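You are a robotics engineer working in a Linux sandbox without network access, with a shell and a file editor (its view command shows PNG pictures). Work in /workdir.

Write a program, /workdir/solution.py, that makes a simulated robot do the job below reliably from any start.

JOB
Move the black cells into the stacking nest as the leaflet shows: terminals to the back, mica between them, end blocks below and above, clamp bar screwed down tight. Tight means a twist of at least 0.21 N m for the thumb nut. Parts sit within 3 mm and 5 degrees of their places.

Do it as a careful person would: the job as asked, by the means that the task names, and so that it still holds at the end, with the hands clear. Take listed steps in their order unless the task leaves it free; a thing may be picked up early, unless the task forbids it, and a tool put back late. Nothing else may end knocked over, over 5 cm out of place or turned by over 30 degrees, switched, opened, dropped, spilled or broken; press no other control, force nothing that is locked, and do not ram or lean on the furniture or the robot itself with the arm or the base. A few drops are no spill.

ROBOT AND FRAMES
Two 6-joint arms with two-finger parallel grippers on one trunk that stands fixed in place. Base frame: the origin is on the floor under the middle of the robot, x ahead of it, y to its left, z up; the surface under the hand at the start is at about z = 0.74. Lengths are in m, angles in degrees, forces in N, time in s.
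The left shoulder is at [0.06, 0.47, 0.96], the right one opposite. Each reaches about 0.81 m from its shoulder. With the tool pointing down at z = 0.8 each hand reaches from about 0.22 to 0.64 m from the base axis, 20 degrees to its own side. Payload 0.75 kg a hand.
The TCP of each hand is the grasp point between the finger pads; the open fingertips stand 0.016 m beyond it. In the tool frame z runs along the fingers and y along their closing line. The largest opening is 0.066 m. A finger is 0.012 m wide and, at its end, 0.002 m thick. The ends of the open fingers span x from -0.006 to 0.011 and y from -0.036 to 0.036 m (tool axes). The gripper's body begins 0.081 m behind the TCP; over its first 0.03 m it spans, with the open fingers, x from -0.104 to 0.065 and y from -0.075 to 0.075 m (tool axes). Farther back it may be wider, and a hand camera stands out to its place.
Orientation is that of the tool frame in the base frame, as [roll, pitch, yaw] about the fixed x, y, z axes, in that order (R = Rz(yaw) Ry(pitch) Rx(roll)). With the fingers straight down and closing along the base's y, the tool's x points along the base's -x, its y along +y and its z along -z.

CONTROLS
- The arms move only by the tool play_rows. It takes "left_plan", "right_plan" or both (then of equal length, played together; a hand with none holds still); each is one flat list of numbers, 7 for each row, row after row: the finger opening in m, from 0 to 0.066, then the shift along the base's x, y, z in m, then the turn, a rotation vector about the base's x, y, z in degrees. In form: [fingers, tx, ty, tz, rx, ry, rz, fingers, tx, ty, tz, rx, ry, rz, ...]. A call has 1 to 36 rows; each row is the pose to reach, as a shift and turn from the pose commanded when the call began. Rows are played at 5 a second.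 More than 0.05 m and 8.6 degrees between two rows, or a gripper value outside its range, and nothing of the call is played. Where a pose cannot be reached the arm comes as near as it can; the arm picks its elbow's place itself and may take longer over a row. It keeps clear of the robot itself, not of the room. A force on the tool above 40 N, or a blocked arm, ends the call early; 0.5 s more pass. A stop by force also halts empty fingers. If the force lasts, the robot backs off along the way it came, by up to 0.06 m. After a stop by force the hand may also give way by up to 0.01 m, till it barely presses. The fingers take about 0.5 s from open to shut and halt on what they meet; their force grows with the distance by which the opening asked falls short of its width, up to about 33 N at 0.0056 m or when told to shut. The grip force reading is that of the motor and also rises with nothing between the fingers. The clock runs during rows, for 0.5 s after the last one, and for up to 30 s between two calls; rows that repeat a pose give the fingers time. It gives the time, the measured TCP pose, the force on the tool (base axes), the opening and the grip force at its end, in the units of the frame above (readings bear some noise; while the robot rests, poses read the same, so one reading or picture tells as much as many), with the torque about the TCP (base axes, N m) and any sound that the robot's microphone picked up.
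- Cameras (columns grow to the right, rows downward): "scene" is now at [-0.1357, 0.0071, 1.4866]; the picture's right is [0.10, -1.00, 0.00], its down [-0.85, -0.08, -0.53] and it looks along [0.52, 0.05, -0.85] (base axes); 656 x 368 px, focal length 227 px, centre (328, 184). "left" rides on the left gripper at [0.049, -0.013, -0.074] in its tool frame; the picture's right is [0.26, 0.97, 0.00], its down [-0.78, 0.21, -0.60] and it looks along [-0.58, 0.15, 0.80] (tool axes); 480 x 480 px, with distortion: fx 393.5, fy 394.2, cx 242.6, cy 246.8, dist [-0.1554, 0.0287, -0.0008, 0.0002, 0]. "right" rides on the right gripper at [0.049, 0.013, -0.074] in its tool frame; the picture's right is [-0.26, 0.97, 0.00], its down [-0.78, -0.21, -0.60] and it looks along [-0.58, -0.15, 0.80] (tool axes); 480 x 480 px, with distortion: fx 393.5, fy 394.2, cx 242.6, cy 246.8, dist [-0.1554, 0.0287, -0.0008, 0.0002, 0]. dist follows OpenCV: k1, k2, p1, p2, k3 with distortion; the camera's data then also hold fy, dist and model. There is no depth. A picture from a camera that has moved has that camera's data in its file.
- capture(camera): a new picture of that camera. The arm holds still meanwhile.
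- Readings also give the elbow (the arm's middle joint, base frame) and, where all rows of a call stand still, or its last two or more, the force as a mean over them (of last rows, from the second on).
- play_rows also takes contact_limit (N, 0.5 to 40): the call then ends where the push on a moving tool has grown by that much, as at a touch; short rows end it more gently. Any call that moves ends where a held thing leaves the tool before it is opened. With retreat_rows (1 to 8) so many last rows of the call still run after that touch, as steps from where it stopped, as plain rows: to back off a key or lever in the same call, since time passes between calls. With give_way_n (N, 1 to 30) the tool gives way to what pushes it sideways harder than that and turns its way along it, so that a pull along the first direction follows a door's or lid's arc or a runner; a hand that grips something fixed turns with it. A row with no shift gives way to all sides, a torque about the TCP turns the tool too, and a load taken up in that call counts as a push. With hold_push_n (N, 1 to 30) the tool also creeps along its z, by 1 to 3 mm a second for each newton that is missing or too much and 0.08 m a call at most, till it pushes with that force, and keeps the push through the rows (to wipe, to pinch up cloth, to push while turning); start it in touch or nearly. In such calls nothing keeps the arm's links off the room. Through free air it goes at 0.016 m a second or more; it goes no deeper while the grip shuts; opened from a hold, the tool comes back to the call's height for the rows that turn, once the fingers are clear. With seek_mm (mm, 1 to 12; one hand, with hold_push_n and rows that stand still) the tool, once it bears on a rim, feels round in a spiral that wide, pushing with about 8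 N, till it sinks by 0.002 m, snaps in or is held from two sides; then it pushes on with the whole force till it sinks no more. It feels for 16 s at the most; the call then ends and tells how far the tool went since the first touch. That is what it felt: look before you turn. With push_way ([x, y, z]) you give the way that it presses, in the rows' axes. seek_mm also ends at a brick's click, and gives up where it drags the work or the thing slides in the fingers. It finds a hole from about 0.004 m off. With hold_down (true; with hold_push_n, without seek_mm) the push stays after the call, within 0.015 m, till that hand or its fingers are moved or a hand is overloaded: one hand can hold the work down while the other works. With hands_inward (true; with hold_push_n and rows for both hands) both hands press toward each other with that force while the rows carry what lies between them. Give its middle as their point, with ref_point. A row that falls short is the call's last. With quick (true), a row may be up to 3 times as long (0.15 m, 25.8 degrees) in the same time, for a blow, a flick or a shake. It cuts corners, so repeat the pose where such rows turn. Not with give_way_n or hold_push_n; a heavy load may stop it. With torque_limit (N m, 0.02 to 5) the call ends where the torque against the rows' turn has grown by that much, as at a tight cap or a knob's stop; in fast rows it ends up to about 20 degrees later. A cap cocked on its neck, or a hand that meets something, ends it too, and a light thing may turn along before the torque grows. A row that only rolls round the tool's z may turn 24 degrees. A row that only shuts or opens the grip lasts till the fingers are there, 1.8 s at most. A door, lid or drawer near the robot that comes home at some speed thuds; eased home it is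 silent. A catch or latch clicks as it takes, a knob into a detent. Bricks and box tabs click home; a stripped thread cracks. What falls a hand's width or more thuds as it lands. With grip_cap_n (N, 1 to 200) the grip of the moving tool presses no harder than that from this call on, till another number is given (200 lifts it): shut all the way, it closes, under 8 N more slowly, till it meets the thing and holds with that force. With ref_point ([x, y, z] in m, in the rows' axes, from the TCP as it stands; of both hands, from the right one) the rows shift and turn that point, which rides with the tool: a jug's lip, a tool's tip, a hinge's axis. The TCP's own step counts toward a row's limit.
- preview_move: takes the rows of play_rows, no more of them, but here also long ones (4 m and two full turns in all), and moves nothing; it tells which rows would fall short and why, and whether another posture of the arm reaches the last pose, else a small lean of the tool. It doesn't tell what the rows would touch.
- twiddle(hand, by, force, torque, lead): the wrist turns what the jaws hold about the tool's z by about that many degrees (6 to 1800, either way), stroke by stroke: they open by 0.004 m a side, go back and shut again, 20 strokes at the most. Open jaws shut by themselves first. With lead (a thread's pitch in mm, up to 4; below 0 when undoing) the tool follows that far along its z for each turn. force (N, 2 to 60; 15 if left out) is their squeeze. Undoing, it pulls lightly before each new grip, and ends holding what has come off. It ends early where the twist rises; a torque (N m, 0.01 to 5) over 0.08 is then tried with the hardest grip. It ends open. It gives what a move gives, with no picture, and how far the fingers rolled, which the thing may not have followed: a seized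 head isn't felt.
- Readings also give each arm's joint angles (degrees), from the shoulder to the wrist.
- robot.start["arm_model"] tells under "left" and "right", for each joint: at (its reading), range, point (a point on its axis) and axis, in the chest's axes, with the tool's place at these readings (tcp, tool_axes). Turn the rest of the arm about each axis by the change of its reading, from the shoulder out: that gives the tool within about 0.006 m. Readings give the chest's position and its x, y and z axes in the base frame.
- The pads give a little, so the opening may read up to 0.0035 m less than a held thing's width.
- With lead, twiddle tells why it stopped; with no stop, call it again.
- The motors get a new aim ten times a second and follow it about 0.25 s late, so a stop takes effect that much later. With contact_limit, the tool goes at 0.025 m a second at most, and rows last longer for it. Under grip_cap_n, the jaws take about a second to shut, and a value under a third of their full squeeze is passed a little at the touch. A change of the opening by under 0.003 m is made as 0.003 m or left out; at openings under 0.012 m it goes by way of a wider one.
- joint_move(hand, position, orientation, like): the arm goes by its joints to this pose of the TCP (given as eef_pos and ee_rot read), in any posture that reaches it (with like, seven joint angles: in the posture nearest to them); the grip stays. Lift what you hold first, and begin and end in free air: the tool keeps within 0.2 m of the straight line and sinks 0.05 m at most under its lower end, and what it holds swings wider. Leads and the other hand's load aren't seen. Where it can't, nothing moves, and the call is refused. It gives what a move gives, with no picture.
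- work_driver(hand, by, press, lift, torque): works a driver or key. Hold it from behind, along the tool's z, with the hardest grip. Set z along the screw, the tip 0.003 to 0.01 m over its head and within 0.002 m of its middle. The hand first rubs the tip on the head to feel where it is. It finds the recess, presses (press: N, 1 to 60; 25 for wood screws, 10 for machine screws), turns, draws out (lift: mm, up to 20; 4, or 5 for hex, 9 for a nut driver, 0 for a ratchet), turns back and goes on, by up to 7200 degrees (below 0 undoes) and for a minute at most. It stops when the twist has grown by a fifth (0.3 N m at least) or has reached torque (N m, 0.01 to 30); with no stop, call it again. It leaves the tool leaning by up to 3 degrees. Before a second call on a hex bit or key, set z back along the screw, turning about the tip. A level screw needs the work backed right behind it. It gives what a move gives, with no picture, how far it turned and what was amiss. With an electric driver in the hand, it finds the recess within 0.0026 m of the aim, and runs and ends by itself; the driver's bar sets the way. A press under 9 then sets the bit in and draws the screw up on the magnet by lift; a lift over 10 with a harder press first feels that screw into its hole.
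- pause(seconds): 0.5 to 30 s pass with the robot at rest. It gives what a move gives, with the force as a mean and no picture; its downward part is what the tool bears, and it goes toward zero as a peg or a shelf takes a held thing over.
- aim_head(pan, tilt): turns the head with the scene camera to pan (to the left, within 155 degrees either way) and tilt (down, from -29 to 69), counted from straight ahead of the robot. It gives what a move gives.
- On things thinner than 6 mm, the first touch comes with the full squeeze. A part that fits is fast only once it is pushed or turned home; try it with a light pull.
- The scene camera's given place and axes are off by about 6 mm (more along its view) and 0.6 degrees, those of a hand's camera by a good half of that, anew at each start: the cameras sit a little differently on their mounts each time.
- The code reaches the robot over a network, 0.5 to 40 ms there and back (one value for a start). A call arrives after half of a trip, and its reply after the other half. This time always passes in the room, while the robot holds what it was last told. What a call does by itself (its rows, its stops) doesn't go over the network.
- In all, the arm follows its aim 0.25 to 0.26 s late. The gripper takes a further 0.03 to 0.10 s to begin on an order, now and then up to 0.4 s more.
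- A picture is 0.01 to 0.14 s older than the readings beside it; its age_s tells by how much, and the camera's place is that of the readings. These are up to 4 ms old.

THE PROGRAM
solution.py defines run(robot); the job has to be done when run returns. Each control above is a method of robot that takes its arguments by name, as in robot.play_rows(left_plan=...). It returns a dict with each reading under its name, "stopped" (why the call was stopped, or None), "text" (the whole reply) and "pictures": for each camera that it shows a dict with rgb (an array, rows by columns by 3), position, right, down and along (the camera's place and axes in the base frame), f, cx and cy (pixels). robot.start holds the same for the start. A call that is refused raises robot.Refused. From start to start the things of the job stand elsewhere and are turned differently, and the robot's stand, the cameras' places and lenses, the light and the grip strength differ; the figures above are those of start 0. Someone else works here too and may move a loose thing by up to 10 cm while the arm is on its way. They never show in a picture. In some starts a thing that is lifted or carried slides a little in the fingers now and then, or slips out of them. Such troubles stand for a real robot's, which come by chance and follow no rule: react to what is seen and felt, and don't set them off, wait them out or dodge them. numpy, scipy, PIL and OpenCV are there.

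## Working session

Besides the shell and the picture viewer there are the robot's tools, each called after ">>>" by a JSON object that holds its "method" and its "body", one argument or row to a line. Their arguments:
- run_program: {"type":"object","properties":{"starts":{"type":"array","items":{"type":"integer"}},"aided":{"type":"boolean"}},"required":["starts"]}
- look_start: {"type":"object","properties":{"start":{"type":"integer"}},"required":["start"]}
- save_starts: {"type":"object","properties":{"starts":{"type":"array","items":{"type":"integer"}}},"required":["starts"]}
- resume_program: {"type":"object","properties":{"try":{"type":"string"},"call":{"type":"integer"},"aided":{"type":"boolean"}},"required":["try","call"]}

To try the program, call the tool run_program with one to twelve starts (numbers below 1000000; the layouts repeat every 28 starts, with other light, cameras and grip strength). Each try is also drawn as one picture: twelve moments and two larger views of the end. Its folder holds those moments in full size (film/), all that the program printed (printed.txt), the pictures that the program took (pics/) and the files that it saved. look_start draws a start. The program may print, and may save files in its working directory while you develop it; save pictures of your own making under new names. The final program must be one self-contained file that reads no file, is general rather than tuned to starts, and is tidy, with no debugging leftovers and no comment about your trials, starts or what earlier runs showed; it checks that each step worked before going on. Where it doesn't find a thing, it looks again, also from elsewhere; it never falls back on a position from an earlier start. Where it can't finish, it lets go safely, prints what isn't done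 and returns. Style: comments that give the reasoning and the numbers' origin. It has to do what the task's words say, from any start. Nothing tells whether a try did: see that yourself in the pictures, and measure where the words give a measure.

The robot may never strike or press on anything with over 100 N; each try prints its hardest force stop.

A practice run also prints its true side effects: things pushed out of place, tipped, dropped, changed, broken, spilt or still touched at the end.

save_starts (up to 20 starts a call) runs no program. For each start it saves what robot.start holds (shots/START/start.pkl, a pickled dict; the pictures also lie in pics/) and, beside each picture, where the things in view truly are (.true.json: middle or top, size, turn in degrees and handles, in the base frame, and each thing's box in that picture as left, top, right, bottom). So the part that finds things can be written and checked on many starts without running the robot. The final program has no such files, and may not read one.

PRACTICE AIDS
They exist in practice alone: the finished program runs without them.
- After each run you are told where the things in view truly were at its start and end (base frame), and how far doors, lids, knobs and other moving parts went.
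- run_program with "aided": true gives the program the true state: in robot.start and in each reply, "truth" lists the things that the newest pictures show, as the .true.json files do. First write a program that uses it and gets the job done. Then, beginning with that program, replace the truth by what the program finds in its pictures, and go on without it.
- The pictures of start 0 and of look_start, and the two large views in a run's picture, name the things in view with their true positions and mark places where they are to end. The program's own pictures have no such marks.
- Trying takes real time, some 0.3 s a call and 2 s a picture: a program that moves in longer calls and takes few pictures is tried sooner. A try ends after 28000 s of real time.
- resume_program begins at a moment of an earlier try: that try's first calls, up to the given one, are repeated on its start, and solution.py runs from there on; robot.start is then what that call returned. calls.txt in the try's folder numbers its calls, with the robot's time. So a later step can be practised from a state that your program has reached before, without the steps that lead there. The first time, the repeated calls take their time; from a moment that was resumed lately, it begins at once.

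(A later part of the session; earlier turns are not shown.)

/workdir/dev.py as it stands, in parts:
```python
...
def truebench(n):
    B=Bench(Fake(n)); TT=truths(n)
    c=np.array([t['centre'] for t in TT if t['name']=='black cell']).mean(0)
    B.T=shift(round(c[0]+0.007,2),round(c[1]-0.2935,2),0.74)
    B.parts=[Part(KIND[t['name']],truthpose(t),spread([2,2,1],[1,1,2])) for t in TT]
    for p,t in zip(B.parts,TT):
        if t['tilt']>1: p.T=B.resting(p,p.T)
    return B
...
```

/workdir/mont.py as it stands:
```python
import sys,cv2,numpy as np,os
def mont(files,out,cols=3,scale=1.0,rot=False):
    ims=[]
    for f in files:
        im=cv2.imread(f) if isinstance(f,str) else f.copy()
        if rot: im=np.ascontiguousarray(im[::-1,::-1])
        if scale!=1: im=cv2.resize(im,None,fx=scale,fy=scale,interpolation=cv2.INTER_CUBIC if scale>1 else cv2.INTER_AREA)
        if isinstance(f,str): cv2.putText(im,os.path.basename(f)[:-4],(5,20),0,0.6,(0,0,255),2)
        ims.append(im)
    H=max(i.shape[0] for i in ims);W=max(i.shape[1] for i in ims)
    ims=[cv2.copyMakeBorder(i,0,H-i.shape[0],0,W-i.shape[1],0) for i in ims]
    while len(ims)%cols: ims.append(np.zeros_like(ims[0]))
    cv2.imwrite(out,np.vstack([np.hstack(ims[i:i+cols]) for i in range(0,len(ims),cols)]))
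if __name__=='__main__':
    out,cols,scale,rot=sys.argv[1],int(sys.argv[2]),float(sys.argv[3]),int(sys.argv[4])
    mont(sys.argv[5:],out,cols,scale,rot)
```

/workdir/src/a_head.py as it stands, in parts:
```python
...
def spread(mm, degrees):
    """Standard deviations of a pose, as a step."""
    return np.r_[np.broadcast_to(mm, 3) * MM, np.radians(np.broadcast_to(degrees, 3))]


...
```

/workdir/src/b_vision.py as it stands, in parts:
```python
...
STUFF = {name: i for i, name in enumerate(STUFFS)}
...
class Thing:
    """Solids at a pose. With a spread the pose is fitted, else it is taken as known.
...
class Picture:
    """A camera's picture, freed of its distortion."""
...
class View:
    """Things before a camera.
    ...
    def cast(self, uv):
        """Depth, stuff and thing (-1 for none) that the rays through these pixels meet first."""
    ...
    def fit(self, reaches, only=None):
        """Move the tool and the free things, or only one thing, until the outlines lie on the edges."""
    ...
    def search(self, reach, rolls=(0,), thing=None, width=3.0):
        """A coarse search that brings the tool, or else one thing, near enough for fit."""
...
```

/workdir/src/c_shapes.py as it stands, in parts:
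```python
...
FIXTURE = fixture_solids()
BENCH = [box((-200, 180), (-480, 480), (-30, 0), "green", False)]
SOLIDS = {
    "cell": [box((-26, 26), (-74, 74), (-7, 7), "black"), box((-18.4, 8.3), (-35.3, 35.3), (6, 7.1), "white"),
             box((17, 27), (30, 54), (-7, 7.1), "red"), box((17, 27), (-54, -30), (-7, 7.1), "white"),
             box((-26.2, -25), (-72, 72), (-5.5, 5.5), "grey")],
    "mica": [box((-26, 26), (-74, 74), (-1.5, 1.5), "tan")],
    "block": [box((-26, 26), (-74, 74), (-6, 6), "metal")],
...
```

View /workdir/tmp/a.png

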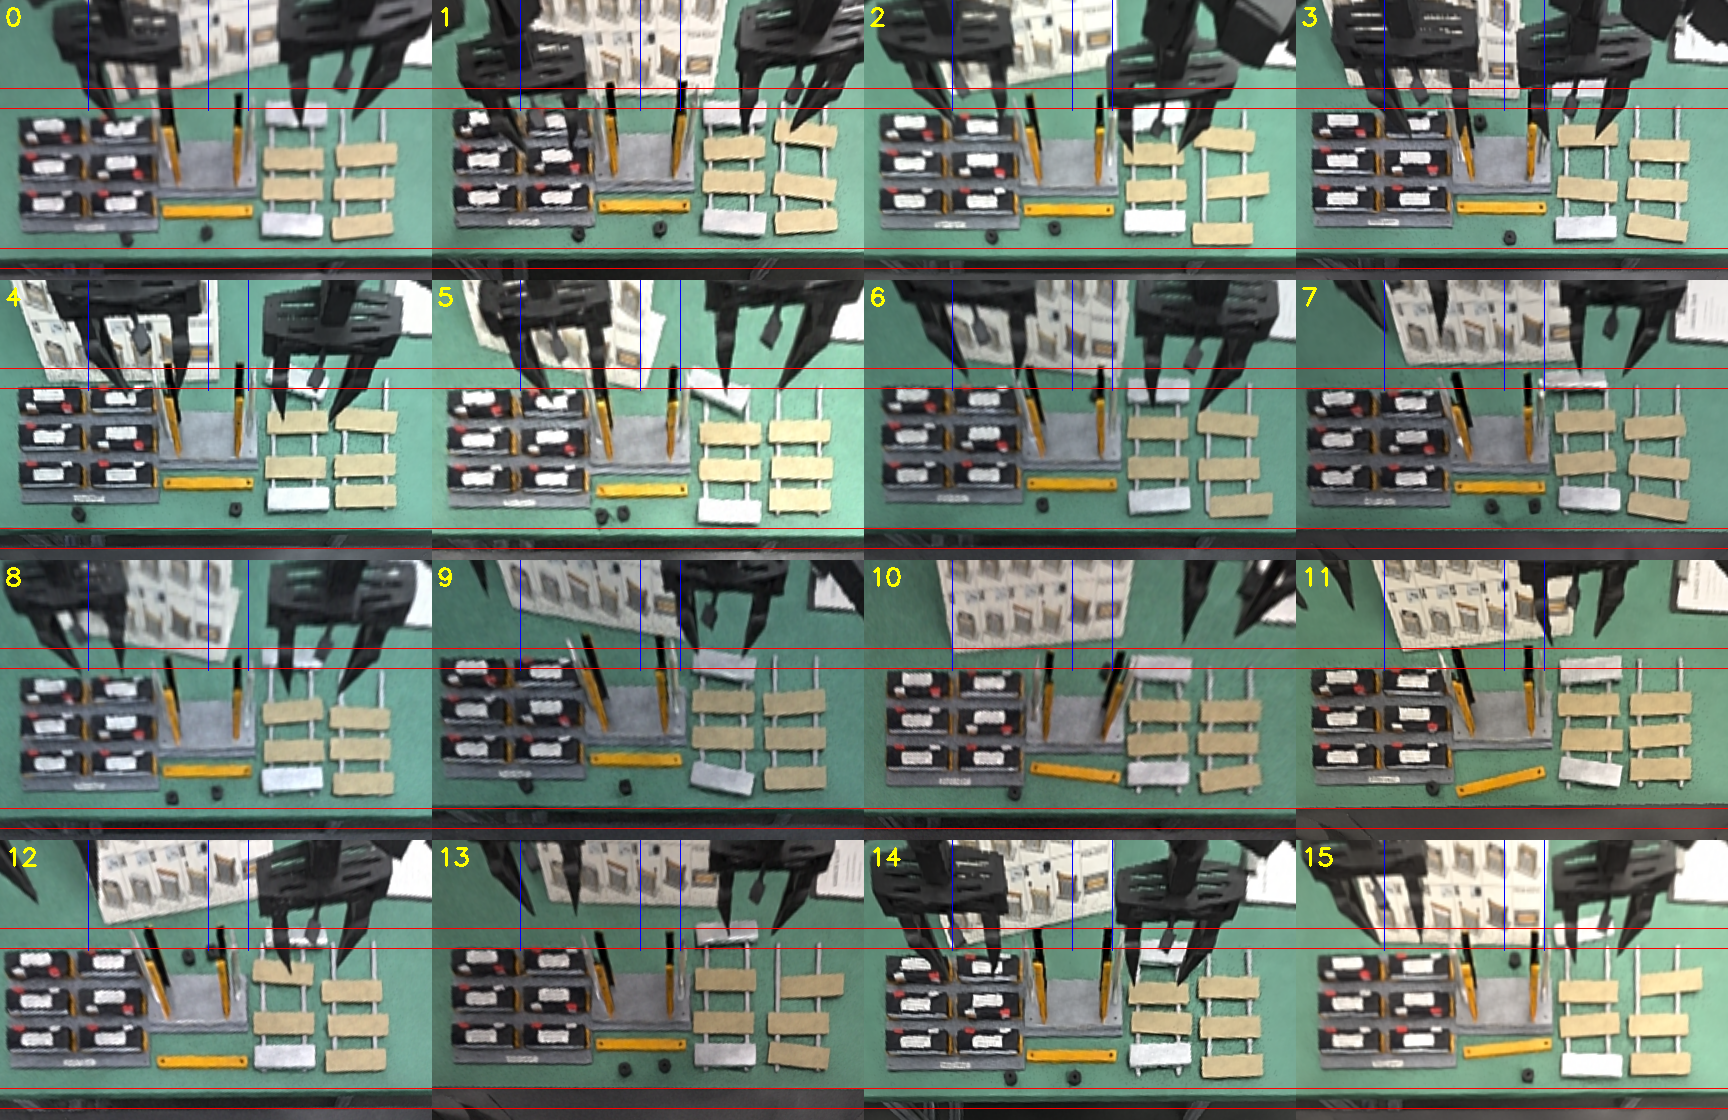

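View /workdir/tmp/b.png

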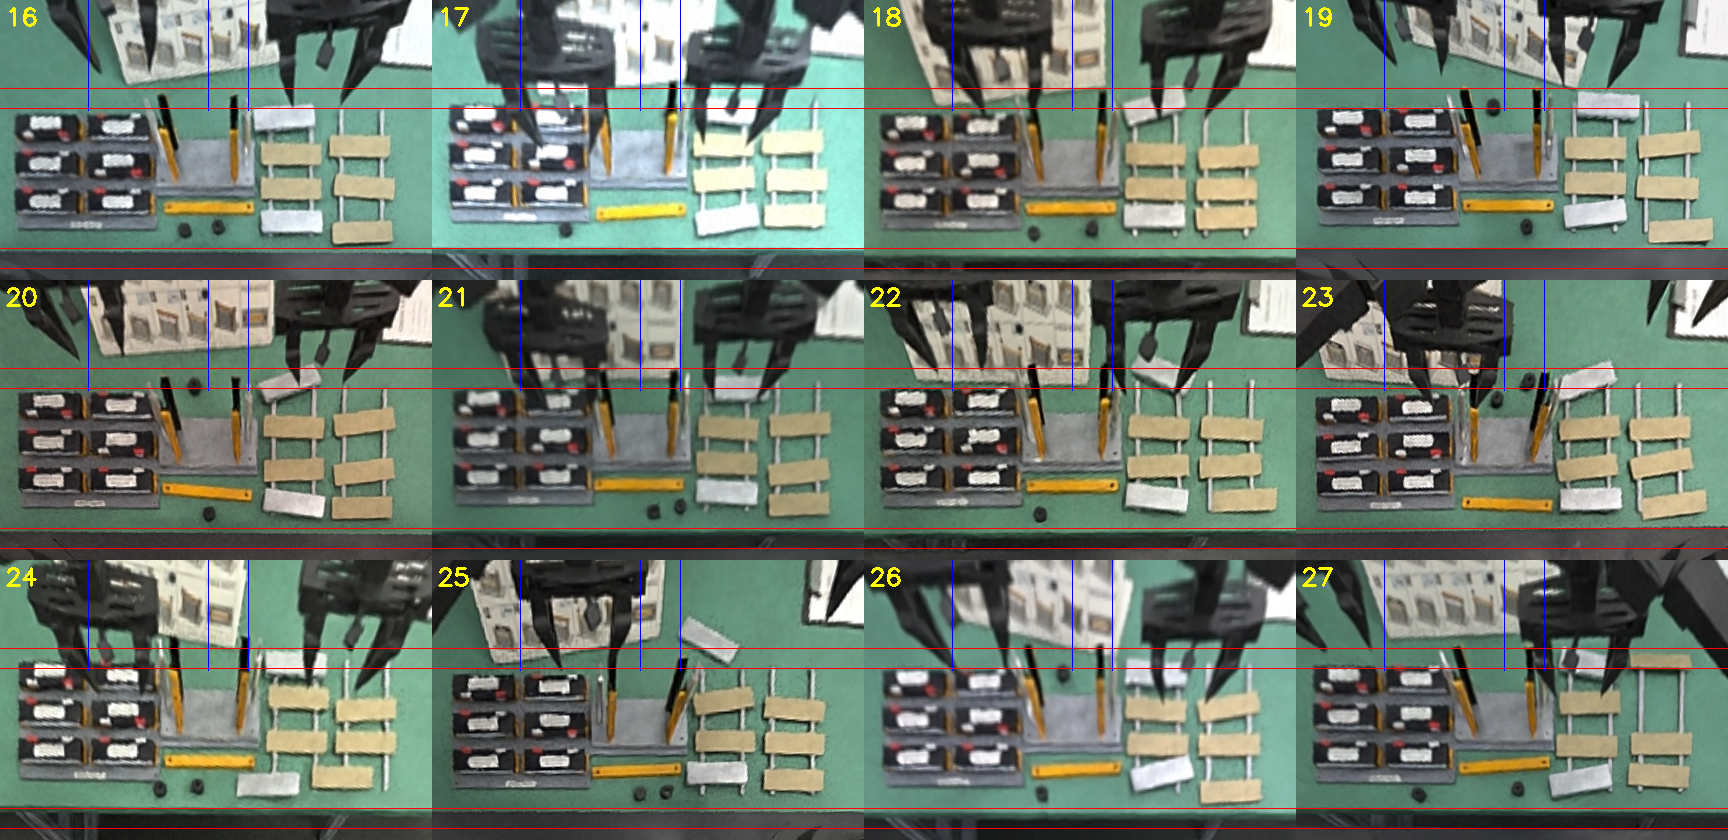

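```bash
cd /workdir && cat > sv1.py <<'E'
from dev import *
np.set_printoptions(precision=2)
S={}
for n in range(28):
    B=truebench(n); pic=Picture(B.robot.start['pictures']['scene'])
    v=View(pic,[Thing(SOLIDS[p.kind],p.T) for p in B.parts]+[Thing(BENCH+FIXTURE,B.T)],pic.T,np.eye(4),np.diag(spread(6,.6)**2))
    v.search(6,(-1,0,1),width=1.5); v.fit((4,3,2,2))
    uv=np.stack(np.meshgrid(np.arange(656.),np.arange(368.)),-1).reshape(-1,2); d,st,ow=v.cast(uv); st=st.reshape(368,656); ow=ow.reshape(368,656)
    c=pic.colour; g=(c[...,1]<-0.45)&(c[...,2]>-0.15)&(c[...,2]<0.6); ref=np.median(c[g],0)
    out=f'{n:2d} fix {v.things[-1].matched}/{v.things[-1].seen} ref{ref}'
    for name,part in(('green',0),('tan',1),('metal',1),('black',1),('white',1),('orange',1),('grey',0),('metal',0)):
        m=cv2.erode(((st==STUFF[name])&((ow<len(B.parts))==part)).astype(np.uint8),np.ones((3,3)))>0
        if m.sum()>3: x=np.median(c[m],0)-ref; S.setdefault((name,part),[]).append(x); out+=f' {name[:3]}{x}'
    if n<12: print(out)
for k,x in S.items(): print(k,np.median(x,0),np.percentile(x,5,0),np.percentile(x,95,0))
E
python3 sv1.py
```

```text
 0 fix 91/101 ref[ 5.09 -0.88  0.13] gre[-0.03  0.02  0.01] tan[0.31 1.15 0.14] met[ 0.43  0.87 -0.18] bla[-0.82  0.89 -0.23] whi[ 0.43  0.9  -0.15] ora[0.11 1.71 1.23] gre[-0.17  0.8  -0.23] met[ 0.05  0.85 -0.2 ]
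 1 fix 84/98 ref[ 5.19 -0.81  0.17] gre[-0.09  0.04  0.  ] tan[0.26 1.08 0.13] met[ 0.35  0.85 -0.17] bla[-0.93  0.86 -0.23] whi[ 0.36  0.88 -0.16] ora[0.07 1.51 1.03] gre[-0.24  0.78 -0.23] met[ 0.05  0.82 -0.2 ]
 2 fix 116/133 ref[ 5.12 -0.96  0.19] gre[-0.01  0.02  0.01] tan[0.33 1.16 0.14] met[ 0.51  0.95 -0.19] bla[-0.76  0.89 -0.24] whi[ 0.48  0.95 -0.17] ora[0.1  1.66 1.29] gre[-0.11  0.82 -0.23] met[ 0.15  0.86 -0.21]
 3 fix 108/128 ref[ 5.09 -0.86  0.15] gre[-0.01  0.02  0.  ] tan[0.33 1.09 0.14] met[ 0.46  0.83 -0.18] bla[-0.84  0.86 -0.25] whi[ 0.46  0.87 -0.16] ora[0.15 1.56 1.1 ] gre[-0.11  0.79 -0.23] met[ 0.12  0.83 -0.21]
 4 fix 98/115 ref[ 5.12 -1.02  0.13] gre[-0.03  0.02  0.  ] tan[0.32 1.11 0.14] met[ 0.49  0.92 -0.14] bla[-0.83  0.84 -0.24] whi[ 0.43  0.92 -0.14] ora[0.09 1.71 1.16] gre[-0.16  0.78 -0.23] met[ 0.15  0.82 -0.2 ]
 5 fix 93/105 ref[ 5.26 -0.87  0.19] gre[-0.03  0.04  0.  ] tan[0.29 0.95 0.1 ] met[ 0.37  0.86 -0.19] bla[-0.86  0.86 -0.23] whi[ 0.37  0.87 -0.19] ora[0.09 1.22 0.87] gre[-0.12  0.77 -0.22] met[ 0.05  0.82 -0.2 ]
 6 fix 110/124 ref[ 4.96 -0.97  0.15] gre[-0.04  0.02  0.01] tan[0.29 1.15 0.13] met[ 0.47  0.87 -0.19] bla[-0.8   0.88 -0.23] whi[ 0.44  0.92 -0.16] ora[0.09 1.75 1.3 ] gre[-0.15  0.81 -0.23] met[ 0.13  0.84 -0.2 ]
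 7 fix 92/103 ref[ 4.97 -0.88  0.16] gre[-0.11  0.03  0.01] tan[0.27 1.15 0.13] met[ 0.42  0.88 -0.17] bla[-0.89  0.89 -0.23] whi[ 0.38  0.93 -0.16] ora[0.08 1.77 1.28] gre[-0.23  0.81 -0.23] met[ 0.05  0.85 -0.2 ]
 8 fix 91/100 ref[ 5.02 -1.01  0.1 ] gre[-0.02  0.01  0.01] tan[0.31 1.14 0.14] met[ 0.53  0.86 -0.17] bla[-0.73  0.86 -0.23] whi[ 0.48  0.91 -0.15] ora[0.11 1.75 1.21] gre[-0.12  0.81 -0.23] met[ 0.17  0.84 -0.2 ]
 9 fix 103/110 ref[ 4.84 -0.97  0.12] gre[-0.02  0.01  0.01] tan[0.3  1.16 0.14] met[ 0.43  0.87 -0.18] bla[-0.78  0.88 -0.23] whi[ 0.5   0.93 -0.15] ora[0.11 1.78 1.29] gre[-0.11  0.8  -0.23] met[ 0.14  0.85 -0.2 ]
10 fix 96/109 ref[ 4.85 -0.83  0.18] gre[0.   0.02 0.01] tan[0.34 1.16 0.15] met[ 0.51  0.88 -0.2 ] bla[-0.72  0.91 -0.25] whi[ 0.55  0.92 -0.17] ora[0.18 1.82 1.18] gre[-0.06  0.83 -0.25] met[ 0.18  0.86 -0.21]
11 fix 118/125 ref[ 4.98 -0.79  0.26] gre[-0.05  0.03  0.01] tan[0.32 1.15 0.14] met[ 0.45  0.86 -0.2 ] bla[-0.81  0.89 -0.25] whi[ 0.49  0.89 -0.18] ora[0.09 1.81 1.37] gre[-0.1   0.81 -0.24] met[ 0.1   0.84 -0.2 ]
('green', 0) [-0.03  0.03  0.01] [-0.12  0.    0.  ] [-0.    0.06  0.01]
('tan', 1) [0.3  1.15 0.14] [0.27 1.06 0.11] [0.34 1.17 0.15]
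('metal', 1) [ 0.45  0.87 -0.19] [ 0.36  0.83 -0.2 ] [ 0.52  0.94 -0.15]
('black', 1) [-0.8   0.88 -0.24] [-0.91  0.85 -0.25] [-0.72  0.91 -0.22]
('white', 1) [ 0.45  0.91 -0.16] [ 0.36  0.87 -0.18] [ 0.51  0.94 -0.14]
('orange', 1) [0.1  1.75 1.25] [0.05 1.29 0.98] [0.17 1.82 1.34]
('grey', 0) [-0.13  0.81 -0.23] [-0.23  0.78 -0.24] [-0.07  0.82 -0.23]
('metal', 0) [ 0.12  0.84 -0.2 ] [ 0.05  0.82 -0.22] [ 0.18  0.86 -0.2 ]
```

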